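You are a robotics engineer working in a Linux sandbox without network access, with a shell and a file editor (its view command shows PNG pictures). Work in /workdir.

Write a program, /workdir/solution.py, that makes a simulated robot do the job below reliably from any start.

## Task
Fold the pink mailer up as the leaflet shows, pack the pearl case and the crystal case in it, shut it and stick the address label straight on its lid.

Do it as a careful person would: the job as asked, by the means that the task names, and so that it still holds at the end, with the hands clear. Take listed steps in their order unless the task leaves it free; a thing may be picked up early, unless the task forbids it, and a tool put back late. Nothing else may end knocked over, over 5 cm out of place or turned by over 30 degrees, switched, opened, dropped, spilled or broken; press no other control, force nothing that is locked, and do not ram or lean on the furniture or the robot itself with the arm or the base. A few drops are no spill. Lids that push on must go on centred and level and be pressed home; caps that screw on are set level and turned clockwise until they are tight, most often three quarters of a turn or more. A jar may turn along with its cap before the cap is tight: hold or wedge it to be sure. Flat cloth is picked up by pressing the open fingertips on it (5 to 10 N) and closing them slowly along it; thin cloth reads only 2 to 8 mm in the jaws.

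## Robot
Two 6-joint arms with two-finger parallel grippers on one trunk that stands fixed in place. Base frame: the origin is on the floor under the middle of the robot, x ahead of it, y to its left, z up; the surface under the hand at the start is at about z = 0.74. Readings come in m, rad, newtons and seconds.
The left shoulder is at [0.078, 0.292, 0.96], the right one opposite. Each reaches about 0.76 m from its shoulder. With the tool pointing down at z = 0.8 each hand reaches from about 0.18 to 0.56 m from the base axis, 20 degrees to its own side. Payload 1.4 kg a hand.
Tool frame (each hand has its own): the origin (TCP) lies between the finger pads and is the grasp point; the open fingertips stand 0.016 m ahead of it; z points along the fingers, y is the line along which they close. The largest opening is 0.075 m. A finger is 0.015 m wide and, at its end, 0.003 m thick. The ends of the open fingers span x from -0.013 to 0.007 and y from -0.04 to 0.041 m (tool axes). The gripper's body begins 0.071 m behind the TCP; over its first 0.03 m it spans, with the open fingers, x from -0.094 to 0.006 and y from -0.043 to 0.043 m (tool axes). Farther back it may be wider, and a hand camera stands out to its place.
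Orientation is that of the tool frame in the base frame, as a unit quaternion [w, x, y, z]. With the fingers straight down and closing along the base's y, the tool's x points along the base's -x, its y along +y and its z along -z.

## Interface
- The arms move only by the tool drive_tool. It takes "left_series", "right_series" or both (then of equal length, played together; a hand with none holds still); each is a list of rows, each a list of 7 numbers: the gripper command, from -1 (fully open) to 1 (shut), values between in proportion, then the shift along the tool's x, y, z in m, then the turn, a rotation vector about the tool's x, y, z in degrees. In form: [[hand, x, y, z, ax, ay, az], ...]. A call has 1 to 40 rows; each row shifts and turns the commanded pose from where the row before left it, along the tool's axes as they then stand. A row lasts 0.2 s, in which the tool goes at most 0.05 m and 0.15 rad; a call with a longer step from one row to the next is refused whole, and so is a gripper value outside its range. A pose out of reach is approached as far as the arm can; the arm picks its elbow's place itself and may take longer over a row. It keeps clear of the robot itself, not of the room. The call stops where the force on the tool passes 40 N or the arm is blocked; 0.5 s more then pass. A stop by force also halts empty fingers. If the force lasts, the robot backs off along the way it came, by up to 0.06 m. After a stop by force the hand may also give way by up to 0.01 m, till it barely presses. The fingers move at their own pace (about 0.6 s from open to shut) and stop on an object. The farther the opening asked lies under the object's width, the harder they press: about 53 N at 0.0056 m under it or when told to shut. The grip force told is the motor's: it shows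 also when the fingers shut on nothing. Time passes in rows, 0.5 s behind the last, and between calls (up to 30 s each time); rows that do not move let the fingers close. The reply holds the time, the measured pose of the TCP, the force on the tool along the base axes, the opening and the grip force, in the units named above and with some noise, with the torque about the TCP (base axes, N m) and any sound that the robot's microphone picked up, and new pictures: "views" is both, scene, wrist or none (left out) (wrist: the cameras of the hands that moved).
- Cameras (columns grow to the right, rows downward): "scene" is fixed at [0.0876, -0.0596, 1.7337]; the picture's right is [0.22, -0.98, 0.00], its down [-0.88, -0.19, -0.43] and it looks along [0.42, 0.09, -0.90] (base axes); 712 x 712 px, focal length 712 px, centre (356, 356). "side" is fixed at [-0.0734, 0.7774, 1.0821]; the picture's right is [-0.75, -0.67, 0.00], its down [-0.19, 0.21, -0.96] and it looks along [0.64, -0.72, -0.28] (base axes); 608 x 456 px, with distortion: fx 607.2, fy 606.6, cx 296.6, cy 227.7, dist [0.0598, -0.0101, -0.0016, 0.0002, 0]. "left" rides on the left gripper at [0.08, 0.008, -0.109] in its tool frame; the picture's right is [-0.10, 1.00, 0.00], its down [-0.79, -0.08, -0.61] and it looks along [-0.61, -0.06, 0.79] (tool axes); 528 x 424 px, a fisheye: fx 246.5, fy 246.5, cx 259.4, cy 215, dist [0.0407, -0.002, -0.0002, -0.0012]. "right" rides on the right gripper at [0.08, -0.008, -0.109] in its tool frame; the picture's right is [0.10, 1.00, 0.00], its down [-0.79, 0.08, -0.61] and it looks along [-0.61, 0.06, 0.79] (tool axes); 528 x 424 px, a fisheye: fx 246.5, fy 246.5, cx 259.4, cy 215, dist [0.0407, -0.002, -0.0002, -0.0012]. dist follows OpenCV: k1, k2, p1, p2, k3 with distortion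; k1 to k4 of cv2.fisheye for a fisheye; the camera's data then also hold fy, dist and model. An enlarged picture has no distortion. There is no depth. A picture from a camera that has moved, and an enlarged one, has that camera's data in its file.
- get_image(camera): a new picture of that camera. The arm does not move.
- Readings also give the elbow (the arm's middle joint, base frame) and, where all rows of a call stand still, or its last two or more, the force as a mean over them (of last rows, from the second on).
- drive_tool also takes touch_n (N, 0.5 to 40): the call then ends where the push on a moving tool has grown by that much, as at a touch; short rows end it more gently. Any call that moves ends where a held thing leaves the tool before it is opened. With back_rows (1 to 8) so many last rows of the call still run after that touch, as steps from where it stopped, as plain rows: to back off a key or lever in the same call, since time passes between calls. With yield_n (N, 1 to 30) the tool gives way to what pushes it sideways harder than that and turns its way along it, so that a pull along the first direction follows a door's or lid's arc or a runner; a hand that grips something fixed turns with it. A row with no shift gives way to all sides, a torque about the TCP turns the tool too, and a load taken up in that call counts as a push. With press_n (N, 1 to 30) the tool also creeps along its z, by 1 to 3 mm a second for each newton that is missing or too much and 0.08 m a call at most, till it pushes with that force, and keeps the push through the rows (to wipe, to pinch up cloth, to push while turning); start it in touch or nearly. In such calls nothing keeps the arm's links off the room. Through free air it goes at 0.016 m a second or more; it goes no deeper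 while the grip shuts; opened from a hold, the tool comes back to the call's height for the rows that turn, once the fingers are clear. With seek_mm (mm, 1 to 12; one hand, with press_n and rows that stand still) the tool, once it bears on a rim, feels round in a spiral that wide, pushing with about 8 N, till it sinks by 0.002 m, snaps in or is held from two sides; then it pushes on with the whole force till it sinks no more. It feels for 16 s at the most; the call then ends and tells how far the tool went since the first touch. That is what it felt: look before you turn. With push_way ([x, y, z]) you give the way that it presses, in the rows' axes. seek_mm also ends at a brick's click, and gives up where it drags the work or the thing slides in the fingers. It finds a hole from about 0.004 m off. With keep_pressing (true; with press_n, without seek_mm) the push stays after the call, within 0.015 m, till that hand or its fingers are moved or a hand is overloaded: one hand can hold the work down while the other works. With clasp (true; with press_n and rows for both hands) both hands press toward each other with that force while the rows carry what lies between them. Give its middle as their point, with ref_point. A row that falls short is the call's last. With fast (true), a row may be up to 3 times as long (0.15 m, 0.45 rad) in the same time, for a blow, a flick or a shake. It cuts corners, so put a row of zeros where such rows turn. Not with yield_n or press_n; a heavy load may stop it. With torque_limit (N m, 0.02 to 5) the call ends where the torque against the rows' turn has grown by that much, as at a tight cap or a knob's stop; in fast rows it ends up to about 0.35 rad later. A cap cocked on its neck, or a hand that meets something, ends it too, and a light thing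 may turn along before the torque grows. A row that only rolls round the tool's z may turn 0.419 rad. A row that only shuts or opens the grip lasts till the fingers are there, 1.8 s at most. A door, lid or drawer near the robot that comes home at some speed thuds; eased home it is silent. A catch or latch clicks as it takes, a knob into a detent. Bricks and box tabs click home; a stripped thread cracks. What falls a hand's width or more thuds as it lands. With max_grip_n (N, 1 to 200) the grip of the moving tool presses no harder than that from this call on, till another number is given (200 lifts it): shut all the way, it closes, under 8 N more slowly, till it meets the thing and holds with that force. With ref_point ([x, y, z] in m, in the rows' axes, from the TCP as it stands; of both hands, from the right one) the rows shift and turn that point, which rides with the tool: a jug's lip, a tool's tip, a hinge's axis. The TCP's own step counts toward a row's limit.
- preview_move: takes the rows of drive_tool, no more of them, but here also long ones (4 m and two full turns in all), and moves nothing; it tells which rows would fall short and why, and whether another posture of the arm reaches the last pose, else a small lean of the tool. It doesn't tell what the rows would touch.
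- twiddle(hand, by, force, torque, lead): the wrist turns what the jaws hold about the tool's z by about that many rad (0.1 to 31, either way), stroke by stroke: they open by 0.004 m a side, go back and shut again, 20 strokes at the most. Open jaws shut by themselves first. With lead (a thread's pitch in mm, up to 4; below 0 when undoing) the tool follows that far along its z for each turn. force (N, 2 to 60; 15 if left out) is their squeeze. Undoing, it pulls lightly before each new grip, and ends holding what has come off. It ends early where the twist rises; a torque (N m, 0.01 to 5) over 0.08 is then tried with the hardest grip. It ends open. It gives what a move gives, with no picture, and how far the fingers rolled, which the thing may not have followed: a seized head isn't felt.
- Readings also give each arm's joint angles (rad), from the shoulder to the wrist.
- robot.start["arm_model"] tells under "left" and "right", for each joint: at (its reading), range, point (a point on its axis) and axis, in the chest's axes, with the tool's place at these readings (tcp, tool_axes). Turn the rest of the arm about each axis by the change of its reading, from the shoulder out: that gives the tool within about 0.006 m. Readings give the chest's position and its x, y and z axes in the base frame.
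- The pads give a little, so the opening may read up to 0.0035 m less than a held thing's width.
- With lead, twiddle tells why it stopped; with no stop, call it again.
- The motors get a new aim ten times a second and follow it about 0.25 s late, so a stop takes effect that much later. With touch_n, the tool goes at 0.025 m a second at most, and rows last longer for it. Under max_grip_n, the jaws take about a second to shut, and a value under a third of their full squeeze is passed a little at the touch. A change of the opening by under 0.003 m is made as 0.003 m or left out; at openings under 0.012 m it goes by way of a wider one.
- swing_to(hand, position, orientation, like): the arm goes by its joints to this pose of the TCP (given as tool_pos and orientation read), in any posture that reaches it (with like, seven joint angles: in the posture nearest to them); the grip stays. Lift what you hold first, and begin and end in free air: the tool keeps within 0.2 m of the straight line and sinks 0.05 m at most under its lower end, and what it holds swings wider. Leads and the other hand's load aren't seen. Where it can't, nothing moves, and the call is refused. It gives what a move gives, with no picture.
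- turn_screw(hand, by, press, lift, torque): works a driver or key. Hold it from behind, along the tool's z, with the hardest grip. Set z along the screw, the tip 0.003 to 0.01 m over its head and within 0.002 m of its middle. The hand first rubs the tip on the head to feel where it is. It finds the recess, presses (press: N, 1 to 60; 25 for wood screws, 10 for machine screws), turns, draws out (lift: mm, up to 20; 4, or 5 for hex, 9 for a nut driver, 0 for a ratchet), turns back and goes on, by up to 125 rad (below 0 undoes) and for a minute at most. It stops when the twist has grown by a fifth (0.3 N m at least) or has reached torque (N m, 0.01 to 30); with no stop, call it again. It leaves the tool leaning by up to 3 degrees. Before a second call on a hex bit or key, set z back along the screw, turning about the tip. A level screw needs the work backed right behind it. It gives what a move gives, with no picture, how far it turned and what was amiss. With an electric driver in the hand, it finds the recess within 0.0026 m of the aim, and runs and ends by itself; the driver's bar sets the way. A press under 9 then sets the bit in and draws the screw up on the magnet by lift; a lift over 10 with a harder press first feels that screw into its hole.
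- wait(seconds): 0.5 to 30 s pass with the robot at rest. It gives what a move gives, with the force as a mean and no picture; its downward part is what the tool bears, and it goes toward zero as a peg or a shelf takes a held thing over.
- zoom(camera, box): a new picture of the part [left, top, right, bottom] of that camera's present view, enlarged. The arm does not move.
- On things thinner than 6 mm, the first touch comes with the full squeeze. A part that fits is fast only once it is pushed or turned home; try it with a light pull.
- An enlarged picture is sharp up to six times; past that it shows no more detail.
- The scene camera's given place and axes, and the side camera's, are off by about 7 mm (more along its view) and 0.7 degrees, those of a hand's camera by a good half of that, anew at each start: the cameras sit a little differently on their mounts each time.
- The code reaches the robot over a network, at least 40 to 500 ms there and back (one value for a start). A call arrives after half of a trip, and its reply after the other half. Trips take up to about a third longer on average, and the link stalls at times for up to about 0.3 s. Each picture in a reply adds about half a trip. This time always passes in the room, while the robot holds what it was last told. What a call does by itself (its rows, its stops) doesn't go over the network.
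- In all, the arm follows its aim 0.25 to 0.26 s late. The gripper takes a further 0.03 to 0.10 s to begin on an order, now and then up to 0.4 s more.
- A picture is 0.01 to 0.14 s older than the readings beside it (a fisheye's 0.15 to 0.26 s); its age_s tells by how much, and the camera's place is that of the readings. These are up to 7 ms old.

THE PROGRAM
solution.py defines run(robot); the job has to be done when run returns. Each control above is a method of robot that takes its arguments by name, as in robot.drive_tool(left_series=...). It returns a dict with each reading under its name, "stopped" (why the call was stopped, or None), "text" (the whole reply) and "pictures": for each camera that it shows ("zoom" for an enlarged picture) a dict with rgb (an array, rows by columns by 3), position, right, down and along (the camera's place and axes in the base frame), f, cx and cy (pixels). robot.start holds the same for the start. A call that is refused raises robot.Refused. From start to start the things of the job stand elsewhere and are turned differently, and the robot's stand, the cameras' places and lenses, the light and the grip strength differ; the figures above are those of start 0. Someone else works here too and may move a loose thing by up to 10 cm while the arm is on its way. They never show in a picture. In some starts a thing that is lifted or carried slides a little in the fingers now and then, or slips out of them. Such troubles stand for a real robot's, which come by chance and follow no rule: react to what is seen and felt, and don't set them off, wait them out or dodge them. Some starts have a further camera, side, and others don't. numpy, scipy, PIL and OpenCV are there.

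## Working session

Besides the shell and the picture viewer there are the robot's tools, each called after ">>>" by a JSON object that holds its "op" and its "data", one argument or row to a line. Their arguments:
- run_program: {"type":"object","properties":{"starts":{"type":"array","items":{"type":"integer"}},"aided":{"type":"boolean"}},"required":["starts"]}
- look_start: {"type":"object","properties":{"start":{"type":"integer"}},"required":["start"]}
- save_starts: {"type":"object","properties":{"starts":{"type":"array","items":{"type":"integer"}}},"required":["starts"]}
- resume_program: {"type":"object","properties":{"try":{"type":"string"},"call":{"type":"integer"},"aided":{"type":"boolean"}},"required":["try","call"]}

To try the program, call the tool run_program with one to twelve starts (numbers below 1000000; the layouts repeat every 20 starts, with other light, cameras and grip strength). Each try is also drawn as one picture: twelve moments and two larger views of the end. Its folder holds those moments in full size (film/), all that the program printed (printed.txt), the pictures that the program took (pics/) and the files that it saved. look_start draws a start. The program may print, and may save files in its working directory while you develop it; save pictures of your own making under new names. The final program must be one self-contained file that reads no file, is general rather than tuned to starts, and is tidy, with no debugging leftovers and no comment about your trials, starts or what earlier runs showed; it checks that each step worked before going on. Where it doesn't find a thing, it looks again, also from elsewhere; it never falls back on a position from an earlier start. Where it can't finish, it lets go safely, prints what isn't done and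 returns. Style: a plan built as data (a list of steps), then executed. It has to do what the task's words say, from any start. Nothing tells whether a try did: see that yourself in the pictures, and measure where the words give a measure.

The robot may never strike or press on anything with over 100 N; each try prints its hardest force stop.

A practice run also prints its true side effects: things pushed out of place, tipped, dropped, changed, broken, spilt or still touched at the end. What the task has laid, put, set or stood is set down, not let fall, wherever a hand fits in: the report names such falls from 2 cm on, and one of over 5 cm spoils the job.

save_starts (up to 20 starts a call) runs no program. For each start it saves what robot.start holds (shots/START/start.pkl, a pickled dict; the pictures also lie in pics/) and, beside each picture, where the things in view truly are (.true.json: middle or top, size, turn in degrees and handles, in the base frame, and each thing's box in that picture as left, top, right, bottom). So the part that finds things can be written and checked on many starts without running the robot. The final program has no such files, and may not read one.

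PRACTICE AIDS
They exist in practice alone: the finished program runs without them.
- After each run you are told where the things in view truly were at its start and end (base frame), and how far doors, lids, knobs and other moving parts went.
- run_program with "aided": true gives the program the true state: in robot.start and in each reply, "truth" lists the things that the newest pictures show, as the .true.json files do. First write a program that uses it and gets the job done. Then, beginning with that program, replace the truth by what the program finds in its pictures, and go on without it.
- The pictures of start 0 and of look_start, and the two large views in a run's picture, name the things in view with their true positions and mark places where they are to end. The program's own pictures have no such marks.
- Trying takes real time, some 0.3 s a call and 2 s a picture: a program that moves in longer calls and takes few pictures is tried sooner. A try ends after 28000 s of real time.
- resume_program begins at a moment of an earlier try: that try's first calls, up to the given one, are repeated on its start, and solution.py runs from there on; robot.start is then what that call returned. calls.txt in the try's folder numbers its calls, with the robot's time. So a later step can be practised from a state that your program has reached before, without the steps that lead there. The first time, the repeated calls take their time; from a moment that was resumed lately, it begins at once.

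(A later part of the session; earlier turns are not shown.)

```bash
cd /workdir/dev; cat n_cases.py
```

```text
# ---------------------------------------------------------------- the cases

Grip = namedtuple('Grip', 'hand body lean width')
PACKING_LEAN = 35
CARRY = 85      # height at which a case passes over the tray's walls, mm


def grips(name, leans, across_length=False):
    """Ways to hold a case by two sides, with the hand leaning along them."""
    length, width, _ = np.array(CASES[name]) * 1000
    bodies = {0: width, 180: width} | ({90: length, -90: length} if across_length and length < 60 else {})
    return [Grip(hand, body, lean, size) for lean in leans for hand in HANDS for body, size in bodies.items()]


def on_case(grip, height, opened=None, force=0, rows=1):
    gap = 0 if opened is None else min(grip.width + opened, 75)
    return aim((0, 0, 5 + height), stance(grip.body, grip.lean, grip.body + 180), gap, force=-force * UP, rows=rows)


def take(name, grip, floor=0):
    yield approach(grip.hand, on_case(grip, floor + 70, 22), name)
    yield go(grip.hand, on_case(grip, floor + 18, 22), rest=1, settle=True)
    yield go(grip.hand, on_case(grip, floor, 22), rest=2)
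    yield go(grip.hand, on_case(grip, floor), rest=3, max_grip_n=45)
    yield held(grip.hand, name, grip.width)
    yield go(grip.hand, on_case(grip, floor + 20), on_case(grip, CARRY), step=0.02)


def put(name, grip, floor=0):
    yield approach(grip.hand, on_case(grip, CARRY), 'mailer' if floor else None)
    yield go(grip.hand, on_case(grip, floor + 10), step=0.015, rest=1, settle=True)
    yield held(grip.hand, name, grip.width)
    yield go(grip.hand, on_case(grip, floor, rows=2), on_case(grip, floor, force=2), rest=2)
    yield leave(grip.hand, on_case(grip, floor), on_case(grip, floor, 9, rows=4), on_case(grip, floor + 20, 9), on_case(grip, 95, 9), step=0.02)


# ---------------------------------------------------------------- the label

Pinch = namedtuple('Pinch', 'hand side swing tilt roll')    # the side of the gripper's body, how far round from the label's end the hand begins, how it leans
PINCHES = [Pinch(hand, side, swing, tilt, roll) for swing, tilt, roll in ((0, 35, 0), (0, 35, 20), (0, 28, 0), (0, 28, 20), (75, 8, 0), (90, 4, 0))
           for side in (1, -1) for hand in HANDS]
LID_TOP = 54.5
LABEL_AT = (20, 2.5)    # where the leaflet shows the label's middle on the lid, mm


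def pinching(pinch, tilt):
    """The hand's axes with the label running out of the fingers along y and downward."""
    return pointing(pinch.side * 90, tilt, 180) @ turn(Y, pinch.roll)


def on_feeder(pinch, along, height, gap=0, aside=0, swing=0, tilt=None, rows=1):
    """An aim for the lower fingertip, from the label's overhanging end."""
    spin = turn(UP, -pinch.side * swing)
    point = (-pinch.side * aside, along - 500 * LABEL[1], 1000 * FEEDER[2] + height)
    return aim(point, spin @ pinching(pinch, tilt or pinch.tilt), gap, spin @ -Y, rows=rows)


def peel(pinch):
    """Scoop up the end that overhangs the feeder, from ahead or from its side, and draw the label off."""
    def at(*how, **more):
        return on_feeder(pinch, *how, **more)

    def scooping(t):
        return at(8 + 7 * t, -12 + 14 * t, (17 - 14 * t) / np.sin(np.radians(pinch.tilt)), rows=2)

    def sideways(along, height, aside, share=1, tilt=35):
        return at(along, height, 66, aside, share * pinch.swing, tilt, 2)

    def slowly(*aims, **options):
        return go(pinch.hand, *aims, step=0.005, swing=0.08, rest=2, **options)

    if pinch.swing:
        yield approach(pinch.hand, sideways(9, 40, 50), 'label')
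        yield go(pinch.hand, sideways(9, -12, 45), rest=1, settle=True)
        yield slowly(sideways(9, -12, 24))
        yield slowly(sideways(10, -4, 18), sideways(12, 2, 14))
        yield slowly(sideways(13, 3, 10, 0.7, 22), sideways(14, 4, 6, 0.4, 12))
        yield slowly(at(17, 4, 60))
        yield slowly(at(17, 4, 20, rows=3), at(17, 4, rows=2), max_grip_n=30)
    else:
        yield approach(pinch.hand, at(-25, 30, 30), 'label')
        yield go(pinch.hand, scooping(0)._replace(tip=scooping(0).tip - 0.016 * Y), rest=1, settle=True)
        yield slowly(scooping(0))
        yield slowly(*map(scooping, (0.15, 0.3, 0.45, 0.6)))
        yield slowly(scooping(0.8), at(15, 2, rows=2), max_grip_n=30)
    yield held(pinch.hand, 'label', 0)
    yield slowly(at(20, 15), at(28, 35), at(35, 60), at(35, 90))


def put_back(pinch):
    stages = [(35, 90), (35, 60), (28, 35), (20, 15), (17, 4), (17, 4, 10), (17, 4, 10), (15, 40, 10)]
    yield approach(pinch.hand, on_feeder(pinch, *stages[0]), None)
    yield leave(pinch.hand, *[on_feeder(pinch, *stage) for stage in stages], step=0.005)


def stick(pinch):
    """Lay the label down from its far end on, hold it there with the other hand and slip the fingers out."""
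    hand, helper, reach = pinch.hand, OTHER[pinch.hand], 59.5

    def at(angle, gap=0, back=0, height=0, rows=1):
        end = np.array([LABEL_AT[0], LABEL_AT[1] + 33, LID_TOP])
        return aim(end + turn(X, -angle) @ (-reach * Y) - back * Y + height * UP, pinching(pinch, 50), gap, -Y, rows=rows)

    def pin(height, force=0, rows=1):
        axes = pointing(SIDE[helper] * 90, 30, -SIDE[helper] * 90)
        return aim((LABEL_AT[0], LABEL_AT[1] + 14, LID_TOP + height), axes, force=-force * UP, rows=rows)

    yield approach(hand, at(43, height=45))
    yield go(hand, at(43, height=8), rest=1, settle=True)
    yield go(hand, at(40), step=0.005, rest=2)
    yield go(hand, *[at(a) for a in np.linspace(40, 5, 8)], step=0.005, rest=2)
    yield approach(helper, pin(60))
    yield go(helper, pin(6), rest=1)
    yield go(helper, pin(0), pin(0, 5), step=0.005, rest=2)
    yield go(hand, at(5, 10, rows=3), at(5, 10, 12, 1), at(5, 10, 30, 1), step=0.005, rest=1)
    yield leave(hand, at(5, 10, 45, 10), at(5, 10, 45, 60), step=0.01)
    yield leave(helper, pin(0), pin(60))


def smooth(hand, middle):
    """Press the label on all along."""
    def at(along, height, force=0, rows=1):
        return aim((middle[0], middle[1] + along, LID_TOP + height), pointing(0), 36, force=-force * UP, rows=rows)

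    yield approach(hand, at(30, 60))
    for along in (30, 15, 0, -15, -30):
        yield go(hand, at(along, 8), at(along, 0), at(along, 0, 6, 2), Aim(rows=2), at(along, 0), at(along, 8), step=0.01)
    yield leave(hand, at(-30, 60))
```

```bash
cd /workdir/dev; cat p_job.py
```

```text
# ---------------------------------------------------------------- carrying moves out

TRAY_FLOOR = (0.16, 0.1, 0.02)     # where a case is clear of the wings and the tuck flap
APART = 0.02        # the two wrists have to keep this far apart, m
AMPLE = 0.014       # more room than this is no better, m
STATIONS = np.array([(x, y, yaw) for x in np.arange(0.27, 0.45, 0.01) for y in np.arange(-0.14, 0.15, 0.02)
                     for yaw in range(-138, -47, 6)])
SPOTS = np.array([(x, y, 0) for x in np.arange(0.25, 0.66, 0.025) for y in np.arange(-0.55, 0.56, 0.025)])
AROUND = np.mgrid[-0.27:0.271:0.005, -0.27:0.271:0.005].reshape(2, -1).T
BEARINGS = [(0, 0, 0), (60, 0, 0), (-70, 0, 0), (0, 20, 180), (0, 15, 90), (-70, 15, 0)]    # body, tilt and lean of a left hand that slides things
FOLLOWING = 0.62    # the share of the fingertips' way that a thing under them follows
POSTS = [(0.35, 0.25, 0), (0.30, 0.42, 70), (0.42, 0.19, 0), (0.30, 0.17, -50)]    # where the left hand looks round from: x, y, body
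DETOURS = list(product((0, -0.07, -0.15, 0.06), (0, 0.08, 0.16), (0, 0.05, 0.11)))


def rehearse(moves, before=()):
    """The poses that moves lead each hand through, and those that the two hands have at once: [{hand: (tips, axes, gaps)}]."""
    def unlike(a, b):
        return np.linalg.norm(a.tip - b.tip) + 0.1 * np.linalg.norm(a.axes - b.axes) + abs(a.gap - b.gap)

    now, kept = dict(before), {}
    for verb, hand, aims, _ in moves:
        for i, one in enumerate(aims, 1):
            now[hand] = completed(one, now.get(hand, one))
            for hands, least in (((hand,), 0.002 if i == len(aims) else 0.01), (HANDS, 0.025)):
                if now.keys() >= set(hands) and all(sum(unlike(now[h], old[h]) for h in hands) > least for old in kept.setdefault(hands, [])):
                    kept[hands].append(dict(now))
        if verb in ('leave', 'spare'):
            now.pop(hand, None)
    return [{h: [np.array([old[h][i] for old in frames]) for i in range(3)] for h in hands} for hands, frames in kept.items()]


def differing(a, b):
    """About how far (m) the mailer's rim moves between two poses."""
    return np.linalg.norm((a - b)[..., :2], axis=-1) + 0.002 * np.abs(wrap((a - b)[..., 2]))


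def moved(one, pose):
    """An aim of a thing's own frame in the base frame."""
    origin, axes = placed(pose)
    changes = {'tip': lambda v: origin + axes @ v, 'axes': lambda v: axes @ v, 'push': lambda v: np.r_[axes @ v[:3], axes @ v[3:]]}
    return one._replace(**{key: change(getattr(one, key)) for key, change in changes.items() if getattr(one, key) is not None})


class Job:
    """What is known about the things, and the means to move among them."""

    def __init__(self, robot):
        self.rig = Rig(robot)
        self.poses = {}
        self.angles = dict.fromkeys(list(PANELS)[1:], 0.0)
        self.packed = set()
        self.room = None
        self.busy = {}      # the hands that touch something, with their last aims in that thing's frame
        self.kept = None    # the one of them that must not let go
        self.carried = {}   # what each hand carries
        self.pinch = None
        self.skew = 0.0     # how far the mailer has turned since it was last found, degrees
        self.working = []   # the creases that the present step bends

    def fingertip(self, hand):
        """Where a hand is in the mailer's frame."""
        origin, axes = placed(self.poses['mailer'])
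        return axes.T @ (self.rig.where(hand)[0] - origin)

    def blocks(self, but=None):
        """The cases that lie on the table."""
        return {name: Block(self.poses[name], size) for name, size in CASES.items()
                if name not in (but, *self.packed, *self.carried.values())}

    def state(self):
        return np.r_[self.poses['mailer'], [self.angles[name] for name in CREASES]]

    def card(self):
        return cKDTree(in_room(self.poses['mailer'], card_points(self.angles)))

    def lookout(self, hand):
        return Aim(np.array([0.36 - SIGN[hand] * 0.04, np.clip(self.poses['mailer'][1], -0.1, 0.1) + SIGN[hand] * 0.25, 0.93]),
                   stance(0, 6, 180), 0.0 if hand in self.carried else OPENING)

    def leeway(self, hand, tips, axes, gaps, blocks=(), card=None):
        """By how much (m) each of these poses of a hand is within reach and clear of everything."""
        arm = self.rig.arms[hand]
        postures = arm.read_at(tips, axes)
        balls = hull(tips, axes, gaps)
        clear = np.fmin(self.room.clearance(balls), from_blocks(BEAM[:1], hull(*arm.pose(postures), gaps))) - 0.005
        clear = np.minimum(clear, from_blocks(blocks, balls))
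        if card:
            clear = np.minimum(clear, card.query(balls, distance_upper_bound=0.08)[0])
        ends = balls[..., FINGERTIPS, :]
        footing = np.where(ends[..., 2] < TABLE + 0.008, on_map(self.room.top, ends) - 0.006, 1.0)
        barred = [np.linalg.norm(tips - bad.tip, axis=-1) + 0.06 * np.linalg.norm(axes - bad.axes, axis=(-2, -1)) - 0.02 for bad in self.rig.barred[hand]]
        return np.min([(clear - BALLS).min(-1), footing.min(-1), 0.25 * (arm.margin(postures) - 0.04), *barred], 0)

    def slack(self, rehearsal, poses, blocks=(), card=None):
        """The least leeway of rehearsed moves, for each pose of the thing that they are meant for."""
        least = np.full(len(poses), 1.0)
        for part in sorted(rehearsal, key=len):
            hopeful = least > -0.01
            turns = placed(poses[hopeful])[1][:, None]
            there = {hand: (in_room(poses[hopeful], tips), turns @ axes, gaps) for hand, (tips, axes, gaps) in part.items()}
            room = AMPLE + 4 * (apart(self.rig.arms, there) - APART) if len(part) == 2 else self.leeway(*part, *next(iter(there.values())), blocks, card)
            least[hopeful] = np.minimum(least[hopeful], room.min(1, initial=1.0))
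        return least

    def perform(self, moves, thing='mailer'):
        for verb, hand, aims, options in (move for move in moves if move.verb != 'spare'):
            for one in aims:
                self.busy[hand] = completed(one, self.busy.get(hand, one))
            arguments = [hand, [moved(one, self.poses[thing]) for one in aims]] if hand else []
            getattr(self, verb)(*arguments, **options)

    def swing(self, hand, goal, rest=0):
        """Take the freest of many ways to the goal."""
        rig, card, blocks, other = self.rig, self.card(), self.blocks().values(), self.rig.aim[OTHER[hand]]
        rig.correct(hand, -rig.arms[hand].shift)
        tips, axes = rig.arms[hand].arc(rig.aim[hand][:2], goal[:2], 0.04)
        if np.isnan(tips).any():
            rig.bar(hand, goal)
        bump = np.sin(np.linspace(0, np.pi, len(tips) + 1)[1:, None])
        ways = np.array([tips + np.minimum(steep * bump, 1) * detour * [1, SIGN[hand], 1] for steep in (2, 1) for detour in DETOURS])
        turns = np.broadcast_to(axes, ways.shape + (3,))
        room = np.minimum(self.leeway(hand, ways, turns, goal.gap, blocks, card),
                          apart(rig.arms, {hand: (ways, turns, goal.gap), OTHER[hand]: other[:3]}) - APART)
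        if hand in self.carried:
            room = np.minimum(room, card.query(ways, distance_upper_bound=0.08)[0] - 0.04)
        strain = np.clip(0.02 - rig.arms[hand].margin(rig.arms[hand].read_at(ways, turns)), 0, None)
        best = np.argmin((np.clip(AMPLE - room, 0, None) ** 2 + 10 * strain).sum(1) + 2e-4 * np.abs(ways - tips).max(1).sum(1))
        log_way(hand, room[best], best)
        way = [Aim(tip, turned, goal.gap, FREE) for tip, turned in zip(ways[best], axes)]
        rig.travel({hand: way[(len(way) - 1) % 2::2]}, rest=rest, carrying=hand in self.carried)

    def withdraw(self, hand):
        if hand not in self.busy and np.linalg.norm(self.rig.aim[hand].tip - self.lookout(hand).tip) > 0.05:
            self.swing(hand, self.lookout(hand), rest=2)

    def approach(self, hand, aims, by):
        self.withdraw(OTHER[hand])
        self.swing(hand, aims[0], rest=2)
        if by:
            self.glance(hand, by)

    def play(self, ways, **options):
        stop = self.rig.play(ways, carrying=bool(self.carried.keys() & ways.keys()), **options)
        if stop:
            raise Trouble(f'a hand was stopped: {stop}')

    def go(self, hand, aims, settle=False, **options):
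        self.play({hand: aims}, **options)
        if settle:
            self.rig.settle(hand)

    def leave(self, hand, aims, **options):
        self.carried.pop(hand, None)
        if aims:
            self.go(hand, aims, **options)
        self.busy.pop(hand, None)
        self.kept = None if self.kept == hand else self.kept
        self.swing(hand, self.lookout(hand), rest=2)

    def expect(self, fact, otherwise):
        if not fact:
            raise Trouble(otherwise)

    def bearing(self, hand, _):
        self.expect(np.linalg.norm(self.rig.where(hand)[0] - self.rig.aim[hand].tip) < 0.014, f'the {hand} hand has missed its hold')

    def keep(self, hand, _):
        self.expect(self.holds(hand, CARD), 'the card is not in the fingers')
        self.kept = hand

    def hold(self, seconds):
        self.rig.call('wait', seconds=seconds)

    def holds(self, hand, width):
        return -np.interp(width, [0.002, 0.04], [0.001, 0.007]) < self.rig.gap(hand) - width < 0.003

    def held(self, hand, _, name, width):
        self.expect(self.holds(hand, width), f'the {name} is not in the fingers')
        self.carried[hand] = name

    def recover(self):
        """Let go of whatever the hands touch, but not of the label, and draw them back."""
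        if self.kept and not self.holds(self.kept, CARD):
            self.kept = None
        for hand in sorted(self.busy.keys() - {self.kept}, key=self.rig.gap, reverse=True):
            now = self.rig.aim[hand]
            gap = 0.0 if self.carried.get(hand) == 'label' else min(max(self.rig.gap(hand), now.gap) + 0.012, OPENING)
            ways = now.tip + np.array([(0.045, 0.035), (0.045, 0), (0, 0.035), (0.015, 0)]) @ [UP, -now.axes[:, 2]]
            clear = ways[np.argmax(np.minimum(self.leeway(hand, ways, np.array([now.axes] * 4), gap), 0.005))]
            self.rig.play({hand: [Aim(push=FREE), Aim(gap=gap, rows=3), Aim(clear)]}, step=0.015, max_grip_n=200 if gap else 30)
            if gap:
                self.carried.pop(hand, None)
            del self.busy[hand]
            self.withdraw(hand)

    # ------------------------------------------------------------ looking

    def glance(self, hand, name):
        """Check from close by that a thing is still in its place, and learn how far the hand is off there."""
        view, pose, tip = self.rig.see(hand), self.poses[name], self.rig.aim[hand].tip
        if name == 'mailer':
            edges, kind = card_edges([view], self.state()), OF_CARD
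        elif name == 'label':
            edges, kind = label_edges([view], pose, FEEDER[2]), OF_LABEL
        else:
            edges, kind = case_edges([view], name, pose, self.state()), OF_BLOCK
        shift, share = seeming_shift(view, edges[0], kind, tip)
        log_glance(self, hand, name, view, shift, share)
        if share < 0.35 or np.linalg.norm(shift) > (0.015 if share > 0.6 else 0.008):
            raise Trouble(f'the {name} is not where it was')
        self.rig.correct(hand, -shift)

    def sight(self, bent):
        pose, angles = self.poses['mailer'], self.angles | bent
        found, _, share = find_card(self.close_views(), pose, angles, bent)
        log_sight(self, found, share)
        self.skew = if_small(wrap(found[2] - pose[2]), 10) * (share > 0.45)

    def close_views(self):
        """What the free hands' cameras and the fixed ones show of the mailer."""
        free = [hand for hand in HANDS if hand not in self.busy]
        for hand in free:
            self.withdraw(hand)
        points = in_room(self.poses['mailer'], card_points(self.angles, True))
        return [view for view in [self.rig.see(hand) for hand in free] + [self.rig.see(name, points, 20) for name in self.rig.fixed] if view]

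    def look_round(self):
        """More and more views of the whole table, from one post after another."""
        free, views = [hand for hand in HANDS if hand not in self.busy], []
        for x, y, body in POSTS:
            posts = {hand: self.lookout(hand)._replace(tip=np.array([x, SIGN[hand] * y, 0.98]), axes=stance(SIGN[hand] * body, 10, 180)) for hand in free}
            self.rig.travel({hand: self.rig.direct(hand, post) for hand, post in posts.items()}, rest=2)
            views += [self.rig.see(name) for name in (*free, *self.rig.fixed)]
            yield views

    def look(self, bent=None):
        """Find the mailer anew; `bent` tells which creases should have changed, and to what."""
        bent, before, pose = bent or {}, dict(self.angles), self.poses['mailer']
        raised = [name for name in CREASES if name in bent or abs(before[name]) > 4]
        self.angles.update(bent)
        for views in chain([self.close_views()], self.look_round()):
            fits = [find_card(views[-6:], pose, self.angles, bent)]
            if any(abs(before[name] - angle) > 20 for name, angle in bent.items()):
                fits += [fit for fit in [find_card(views[-6:], pose, before, bent)] if fit[2] > fits[0][2] + 0.05]
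            if fits[-1][2] < 0.68:
                fits += [find_card(views[-6:], start, before, raised) for start in (pose, pink_middle(views, pose, before))]
            found, angles, share = max(fits, key=lambda fit: fit[2])
            log_look(self, views[-6:], bent, found, angles, share)
            if share > 0.58:
                self.poses['mailer'], self.angles = found, angles
                return views
        raise Trouble('the mailer is not to be seen')

    def locate(self, *names, least=1):
        """Find cases or the label anew, from at least so many posts."""
        missing = set(names)
        for count, views in enumerate(self.look_round(), 1):
            for name in sorted(missing) if count >= least else ():
                pose, share = find_label(views) if name == 'label' else find_case(views, name, self.state())
                log_locate(self, views, name, pose, share)
                if share > (0.7 if count < len(POSTS) else 0.5):
                    self.poses[name] = pose
                    missing.remove(name)
            if not missing:
                return views
        raise Trouble(f'the {missing.pop()} is not to be seen')

    # ------------------------------------------------------------ making room for a step

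    def lying(self, poses, blocks=()):
        """By how much the mailer, folded as it is, would keep clear of things and on the table at these poses."""
        points = np.vstack([card_points(self.angles, True), card_points(self.angles)])
        points = in_room(poses, points[np.unique((points / 0.015).round(), axis=0, return_index=True)[1]])
        base = in_room(poses, card_points({}, True)[:4])
< truncated lines 278-336 >
...lf.angles['lid'] > 45
        if shut or self.angles['front'] < 70 or reach[hand] < 3:
            return self.drag('mailer', route, card_points(self.angles) + CARD / 2 * UP, 0.0545 if shut else CARD)
        self.perform(take_front(hand))
        self.tow(route[:reach[hand]])
        self.perform(release_front(hand))

    def tow(self, route):
        """Lead the mailer along the route with the hand that holds it."""
        (hand, grip), = self.busy.items()
        self.go(hand, [moved(grip._replace(push=FREE), pose) for pose in route] + [moved(grip, route[-1])], step=0.008, rest=2)
        self.poses['mailer'] = route[-1]

    def strokes(self, name, route, points, height):
        """For each hand, ways to bear on a thing's level top while it goes along the route: (steps that work, tips, axes)."""
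        top = cKDTree(points[np.abs(points[:, 2] - height) < 0.003, :2])
        off = cKDTree(AROUND[top.query(AROUND)[0] > 0.007])
        raised = cKDTree(np.vstack([points[points[:, 2] > height + 0.004], UP]))
        spots = top.data[np.unique((top.data / 0.025).round(), axis=0, return_index=True)[1]]
        way = [np.c_[spots, np.full(len(spots), height)]]
        for a, b in zip(route, route[1:]):
            way.append(way[-1] + (in_room(b, way[-1]) - in_room(a, way[-1])) @ placed(b)[1] * (1 / FOLLOWING - 1))
        tips, (origins, turns) = in_room(route, way), placed(route)
        gone = np.linalg.norm(tips - tips[0], axis=-1)
        footing = np.minimum(off.query(np.array(way)[..., :2])[0] - 0.014 - 0.1 * gone, 0.12 - gone)
        strokes = {hand: [] for hand in HANDS}
        for hand, (body, tilt, lean) in product(set(HANDS) - set(self.carried), BEARINGS):
            axes = stance(SIGN[hand] * body, tilt, SIGN[hand] * lean)
            ends = tips + 0.005 * np.sin(np.radians(tilt)) * UP
            balls = (hull(ends, axes, 0.014) - origins[:, None, None]) @ turns[:, None]
            rooms = [self.leeway(hand, ends + over * UP, np.broadcast_to(axes, ends.shape + (3,)), 0.014, self.blocks(name).values())
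                     for over in (0, 0.07)] + [footing, (raised.query(balls, distance_upper_bound=0.06)[0] - BALLS).min(-1) - 0.004]
            steps = np.cumprod(np.min(rooms, 0) > 0, 0).sum(0)
            strokes[hand] += [(count, ends[:, i], axes) for i, count in enumerate(steps) if count > 2]
        return strokes

    def drag(self, name, route, points, height):
        """Slide a thing along the first part of the route under the fingertips: of both hands if they can, for one cannot turn it."""
        strokes = self.strokes(name, route, points, height)
        teams = [(0.01 * one[0], {hand: one}) for hand in HANDS for one in strokes[hand]]
        teams += [(min(a[0], b[0]) + 25 * min(np.linalg.norm(a[1][0] - b[1][0]), 0.24), {'left': a, 'right': b})
                  for a in strokes['left'] for b in strokes['right'] if a[1][0, 1] > b[1][0, 1] + 0.09]
        for _, team in sorted(teams, key=lambda team: -team[0]):
            count = min(steps for steps, _, _ in team.values())
            poses = {hand: (tips[:count], np.array([axes] * count), 0.014) for hand, (_, tips, axes) in team.items()}
            if len(team) == 1 or apart(self.rig.arms, poses).min() > APART:
                break
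        else:
            raise Trouble(f'no hand can slide the {name}')
        log('  drag', name, count, 'of', len(route), [(h, t[0].round(2), a[0][:, 0].round(1)) for h, (t, a, _) in poses.items()])

        def over(hand, i, height, force=0, pull=0, rows=1):
            tips, axes, gap = poses[hand]
            return Aim(tips[i] + height * UP, axes[i], gap, push(pull * unit(tips[i] - tips[i - 1]) - force * UP), rows)

        for hand in team:
            self.swing(hand, over(hand, 0, 0.07))
        self.busy.update(dict.fromkeys(team))
        self.play({h: [over(h, 0, 0.005), over(h, 0, 0, rows=2), over(h, 0, 0, 5.5)] for h in team}, rest=1)
        self.play({h: [over(h, i, 0, 5.5, 3.3) for i in range(1, count)] for h in team}, step=0.012, rest=2)
        self.poses[name] = route[count - 1]
        self.play({h: [over(h, -1, 0, 3), over(h, -1, 0), over(h, -1, 0.07)] for h in team})
        for hand in team:
            self.leave(hand, [])

    # ------------------------------------------------------------ moving the cases

    def ways_to_take(self, name, candidates):
        """Those of the grips by which the case can be taken, each with its leeway."""
        pose, blocks, card = self.poses[name][None], self.blocks(name).values(), self.card()
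        rated = [(self.slack(rehearse(take(name, grip, 2)), pose, blocks, card)[0], grip) for grip in candidates]
        return [(min(room, AMPLE), grip) for room, grip in rated if room > 0]

    def carry(self, name, grip, goal, floor=0):
        """Take a case to the goal, or back to where it was if it cannot be set down there."""
        start = self.poses[name]
        try:
            self.perform(take(name, grip), name)
            self.poses[name] = goal
            self.perform(put(name, grip, floor), name)
        except Trouble:
            if grip.hand in self.carried and self.holds(grip.hand, grip.width / 1000):
                self.poses[name] = start
                self.play({grip.hand: [Aim(np.r_[self.rig.aim[grip.hand].tip[:2], TABLE + CARRY / 1000], push=FREE)]})
                self.perform(put(name, grip), name)
            self.carried.clear()
            raise

    def stow(self, names, swept):
        """Set one of these cases down well away from the swept points, where it will be easy to pack."""
        self.locate(*names)
        away = cKDTree(swept[swept[:, 2] < TABLE + 0.06, :2]).query(SPOTS[:, :2])[0]
        for name in names:
            blocks, free = self.blocks(name).values(), self.bare(name)
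            merit = np.minimum(away, 0.14) - 0.15 * np.linalg.norm(SPOTS[:, :2] - self.poses[name][:2], axis=1)
            spots = SPOTS[np.argsort(-np.where((free > 0.055) & (away > 0.055), merit, -1))[:30]]
            goals = (spots[:, None] + np.arange(0, 180, 20)[:, None] * UP).reshape(-1, 3)
            handy = np.max([self.slack(rehearse(take(name, grip)), goals, blocks) for grip in grips(name, [PACKING_LEAN])], 0)
            for _, grip in sorted(self.ways_to_take(name, grips(name, (20, 35, 5, 50, -15), True)), key=lambda way: -way[0]):
                both = np.concatenate([goals, goals + 180 * UP])
                room = np.minimum(self.slack(rehearse(put(name, grip)), both, blocks), np.tile(handy, 2))
                if room.max() > 0.005:
                    goal = both[np.argmax(np.minimum(room, AMPLE) - 0.0003 * np.tile(np.arange(len(goals)) // 9, 2))]
                    log('  stow', name, self.poses[name].round(3), grip, goal.round(3))
                    return self.carry(name, grip, goal)
        self.fetch(names[0])

    def bare(self, name):
        """How much bare table there is round each spot, if this case is not counted."""
        places = SPOTS + TABLE * UP
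        return np.min([on_map(self.room.top, places), self.room.clearance(places), from_blocks(self.blocks(name).values(), places) - 0.02], 0)

    def fetch(self, name):
        """Slide a case that no hand can take to the nearest spot where one can."""
        start, blocks, card = self.poses[name], self.blocks(name).values(), self.card()
        goals = SPOTS[(self.bare(name) > 0.045) & (card.query(SPOTS + TABLE * UP)[0] > 0.05)] + start * UP
        room = np.max([self.slack(rehearse(take(name, grip, 2)), goals, blocks, card) for grip in grips(name, (35, 5))], 0)
        goal = goals[np.argmax(np.minimum(room, AMPLE) - 0.15 * np.linalg.norm(goals - start, axis=1))]
        length, width, height = CASES[name]
        top = AROUND[(np.abs(AROUND) < [length / 2, width / 2]).all(1)]
        self.drag(name, np.linspace(start, goal, 12), np.c_[top, np.full(len(top), height)], height)


# ---------------------------------------------------------------- the steps; each one checks that it has worked

def measure(job):
    job.poses['mailer'] = calibrate(job.rig)


def survey(job):
    views = job.locate('label', *CASES, least=3)
    job.room = Room(views, job.poses['mailer'], Block(feeder_pose(job.poses['label']), FEEDER))
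    job.look()


def bend(job, wanted, moves, *arguments):
    """Make the moves unless the creases are at the wanted angles already: {crease: (least, usual, most)}."""
    def amiss():
        return [name for name, (least, _, most) in wanted.items() if not least <= job.angles[name] <= most]

    job.working = list(wanted)
    if amiss():
        job.make_room(moves(job, *arguments))
        job.perform(moves(job, *arguments))
        job.look({name: usual for name, (_, usual, _) in wanted.items()})
    for name in amiss():
        raise Trouble(f'the {name} stands at {job.angles[name]:.0f} degrees')


def lock(job, hand, moves):
    """Roll a side wall over and lock it."""
    job.working = ['back'] + [f'{hand} {name}' for name in ('outer', 'top', 'inner')]
    if job.kept or not latched(job, hand):
        job.make_room(moves(job))
        job.perform(moves(job))
    job.look(dict.fromkeys(job.working, 89.7))
    job.expect(min(job.angles[name] for name in job.working) > 80, f'the {hand} wall has not locked')


def pack(job, name, place):
    """Take a case and set it down on the tray's floor, `place` mm right of the middle."""
    def in_tray(grip):
        return np.r_[in_room(job.poses['mailer'], [(place / 1000, 0.004, 0)])[0, :2], job.poses['mailer'][2] + 90 - grip.body]

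    for _ in range(5):
        job.locate(name)
        corners = in_room(job.poses[name], [(x, y, 0) for x in (-0.5, 0.5) for y in (-0.5, 0.5)] * np.array(CASES[name]))
        if from_blocks([Block(job.poses['mailer'], TRAY_FLOOR, -0.01)], corners).max() < 0:
            return job.packed.add(name)
        job.make_room([go('left', *[aim((place, 4, z), pointing(0, PACKING_LEAN, 180), 55) for z in (7, CARRY)])])
        ways = [(min(room, job.slack(rehearse(put(name, grip, 1.6)), in_tray(grip)[None])[0]), grip)
                for room, grip in job.ways_to_take(name, grips(name, [PACKING_LEAN]))]
        room, grip = max(ways, default=(0, None))
        log('  pack', name, room, grip)
        if room > 0:
            job.carry(name, grip, in_tray(grip), 1.6)
        else:
            job.stow([name], job.card().data)
        job.look()
    raise Trouble(f'the {name} is not in the mailer')


def peel_label(job):
    job.locate('label')
    job.room.feeder = Block(feeder_pose(job.poses['label']), np.subtract(FEEDER, 0.014))     # now the fingers have to come close to it
    for pinch in PINCHES:
        if job.slack(rehearse(peel(pinch)), job.poses['label'][None])[0] > 0 and job.rating(rehearse(stick(pinch)), STATIONS).max() > 0.005:
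            break
    else:
        raise Trouble('no hand can reach the label')
    log('  pinch', pinch)
    job.pinch = pinch
    job.make_room(stick(pinch))
    job.perform(peel(pinch), 'label')
    job.busy.clear()
    job.withdraw(pinch.hand)
    views = [job.rig.see(name) for name in (pinch.hand, *job.rig.fixed)]
    share = borne_out(views, label_edges(views, job.poses['label'], FEEDER[2]), OF_LABEL, 0.002)
    log('  note left on feeder', round(share, 2))
    if share > 0.5:
        job.carried.clear()
        raise Trouble('the label is still on its feeder')


def label_on_lid(job):
    """Where on the lid the label lies (mm)."""
    views, (origin, axes) = job.look(), placed(job.poses['mailer'])
    pose, share = fit_label(views, np.r_[(origin + axes @ np.r_[LABEL_AT, 0] / 1000)[:2], job.poses['mailer'][2]], LID_TOP / 1000)
    log_case(job, views, 'label', (pose, share))
    if share < 0.4:
        raise Trouble('the label is not on the lid')
    return 1000 * (axes.T @ (placed(pose)[0] - origin))[:2]


def stick_label(job):
    if job.carried:
        job.make_room(stick(job.pinch))
        job.perform(stick(job.pinch))
    label_on_lid(job)


def smooth_label(job):
    middle = label_on_lid(job)
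    job.make_room(smooth('left', middle))
    job.perform(smooth('left', middle))
    label_on_lid(job)


# ---------------------------------------------------------------- the plan

PLAN = [('measure the arms against the mailer', measure),
        ('look round', survey),
        *[(f'loosen the {h} inner wall', bend, {f'{h} inner': (13, 19, 180)}, flip, h, f'{h} inner', 0, 0, 42) for h in HANDS],
        *[step for h in HANDS for step in (
            (f'lift the {h} back ear', bend, {f'{h} back ear': (6.5, 10, 180)}, flip, h, f'{h} back ear', 72, 0, 33),
            (f'fold the {h} back ear', bend, {f'{h} back ear': (88, 98, 125)}, sweep, h, f'{h} back ear', 74, 0, 25, 0, 163,
             (-SIDE[h] * 45, -20), pointing(0, 15, SIDE[h] * 90), 1.2))],
        ('lift the front wall', bend, {'front': (11, 18, 180)}, flip, 'left', 'front', -70, -90, 35),
        ('raise the front wall', bend, {'front': (81, 89, 98)}, sweep, 'left', 'front', -66, -90, 1, 75, 159, (55, 0), pointing(0, 32, -90), 3.5),
        *[(f'fold the {h} front ear', bend, {f'{h} front ear': (86, 98, 135)}, fold_front_ear, h) for h in HANDS[::-1]],
        ('lift the back wall', bend, {'back': (24, 35, 95)}, lift_back),
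        ('lock the left side wall', lock, 'left', lock_left),
        ('lock the right side wall', lock, 'right', lock_right),
        ('pack the crystal case', pack, 'crystal case', 30),
        ('pack the pearl case', pack, 'pearl case', -30),
        *[(f'fold the {h} wing', bend, {f'{h} wing': (83, 91, 100)}, fold_wing, h) for h in HANDS[::-1]],
        ('fold the tuck flap', bend, {'tuck': (52, 62, 130)}, fold_tuck),
        ('shut the lid', bend, {'lid': (85, 90, 95)}, shut),
        ('peel the label off its feeder', peel_label),
        ('lay the label on the lid', stick_label),
        ('press the label on', smooth_label)]
TRIES = 6


def attempt(job, step, *arguments):
    """Carry a step out, afresh after each trouble. Returns the last trouble, or None if the step is done."""
    job.working, job.rig.barred = [], {hand: [] for hand in HANDS}
    for count in range(TRIES):
        try:
            if count and job.room:
                job.recover()
                job.look({name: job.angles[name] for name in job.working})
            return step(job, *arguments)
        except Trouble as trouble:
            log('  TROUBLE', trouble)
            last = trouble
    return last


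def let_go(job):
    """Leave everything lying, with the hands clear."""
    job.kept = None
    job.recover()
    if job.carried:
        job.perform(put_back(job.pinch), 'label')


def run(robot):
    job = Job(robot)
    for done, (name, *step) in enumerate(PLAN):
        trouble = attempt(job, *step)
        if trouble:
            print(f'Could not {name}: {trouble}. Not done: ' + '; '.join(name for name, *_ in PLAN[done:]) + '.')
            attempt(job, let_go)
            return
    print('The mailer is folded, packed, shut and labelled.')
```

```bash
cd /workdir/dev; sed -n 275,340p p_job.py
```

```text
        points = np.vstack([card_points(self.angles, True), card_points(self.angles)])
        points = in_room(poses, points[np.unique((points / 0.015).round(), axis=0, return_index=True)[1]])
        base = in_room(poses, card_points({}, True)[:4])
        clear = np.minimum(self.room.clearance(points), from_blocks(blocks, points))
        return np.minimum(clear.min(-1) - 0.002, on_map(self.room.top, base).min(-1) + 0.015)

    def rating(self, aims, poses, blocks=()):
        rating = self.lying(poses, blocks)
        fit = rating > min(-0.005, np.median(rating))
        if fit.any():
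            rating[fit] = np.minimum(rating[fit], self.slack(aims, poses[fit], blocks))
        return np.where(fit, np.minimum(rating, AMPLE), -1.0)

    def route(self, goal):
        """Poses that lead the mailer to the goal, bulging as far as it takes to pass things by."""
        start, middle = self.poses['mailer'], np.array([[0, 0.043, 0]])
        spin = wrap(goal[2] - start[2])
        ends = in_room(np.array([start, goal]), middle)[:, 0]
        t = np.linspace(0, 1, int(max(abs(spin) / 5, np.linalg.norm(ends[1] - ends[0]) / 0.012)) + 3)[:, None]
        turned = start * UP + t * spin * UP
        straight = turned + ends[0] + t * (ends[1] - ends[0]) - in_room(turned, middle)[:, 0]
        bulges = np.array([(x, y, 0) for x in np.arange(-0.08, 0.09, 0.02) for y in np.arange(-0.08, 0.09, 0.02)])
        routes = straight + np.sin(np.pi * t) * bulges[:, None]
        cost = (np.clip(0.018 - self.lying(routes), 0, None) ** 2).mean(1) + 2e-4 * np.linalg.norm(bulges, axis=1)
        return routes[cost.argmin()]

    def make_room(self, moves):
        """Shift the mailer, and any case that is in the way, till the moves can be made."""
        aims, stations = rehearse(moves, self.busy), STATIONS
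        for _ in range(16):
            here, blocks = self.poses['mailer'], self.blocks()
            if self.rating(aims, here[None], blocks.values())[0] >= 0:
                return
            poses = np.vstack([stations, here])
            far = np.abs(np.c_[poses[:, :2] - here[:2], poses[:, 1], wrap(poses[:, 2] + 90)]) @ [0.02, 0.02, 0.03, 0.0002]
            rating = self.rating(aims, poses, blocks.values())
            if not self.busy and (rating - far).max() < 0.75 * AMPLE - far.min():
                rating = np.maximum(rating, self.rating(aims, poses) - 0.25 * AMPLE)
            goal = poses[np.argmax(rating - far)]
            log('  room', here.round(3), '->', goal.round(3), f'rating {rating[np.argmax(rating - far)] * 1000:.0f}')
            if self.rating(aims, goal[None])[0] < 0:
                break
            route = self.route(goal)
            swept = np.vstack([in_room(route, card_points(self.angles)).reshape(-1, 3)] + [
                hull(in_room(goal, tips), placed(goal)[1] @ axes, gaps).reshape(-1, 3) for part in aims for tips, axes, gaps in part.values()])
            crowding = [name for name, block in blocks.items() if from_blocks([block], swept).min() < 0.012]
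            if crowding and not self.busy:
                self.stow(crowding, swept)
                self.look()
                continue
            self.shift(route)
            self.look()
            if differing(self.poses['mailer'], here) < 0.004:
                stations = stations[differing(stations, goal) > 0.025]
        raise Trouble('there is no room to work on the mailer')

    def shift(self, route):
        """Take the mailer along the route, or along its first part: by its front wall if that stands free."""
        if self.busy:
            return self.tow(route)
        reach = {hand: np.cumprod(self.slack(rehearse(take_front(hand)), route) > 0).sum() for hand in HANDS}
        hand, shut = max(reach, key=reach.get), self.angles['lid'] > 45
        if shut or self.angles['front'] < 70 or reach[hand] < 3:
            return self.drag('mailer', route, card_points(self.angles) + CARD / 2 * UP, 0.0545 if shut else CARD)
        self.perform(take_front(hand))
        self.tow(route[:reach[hand]])
```

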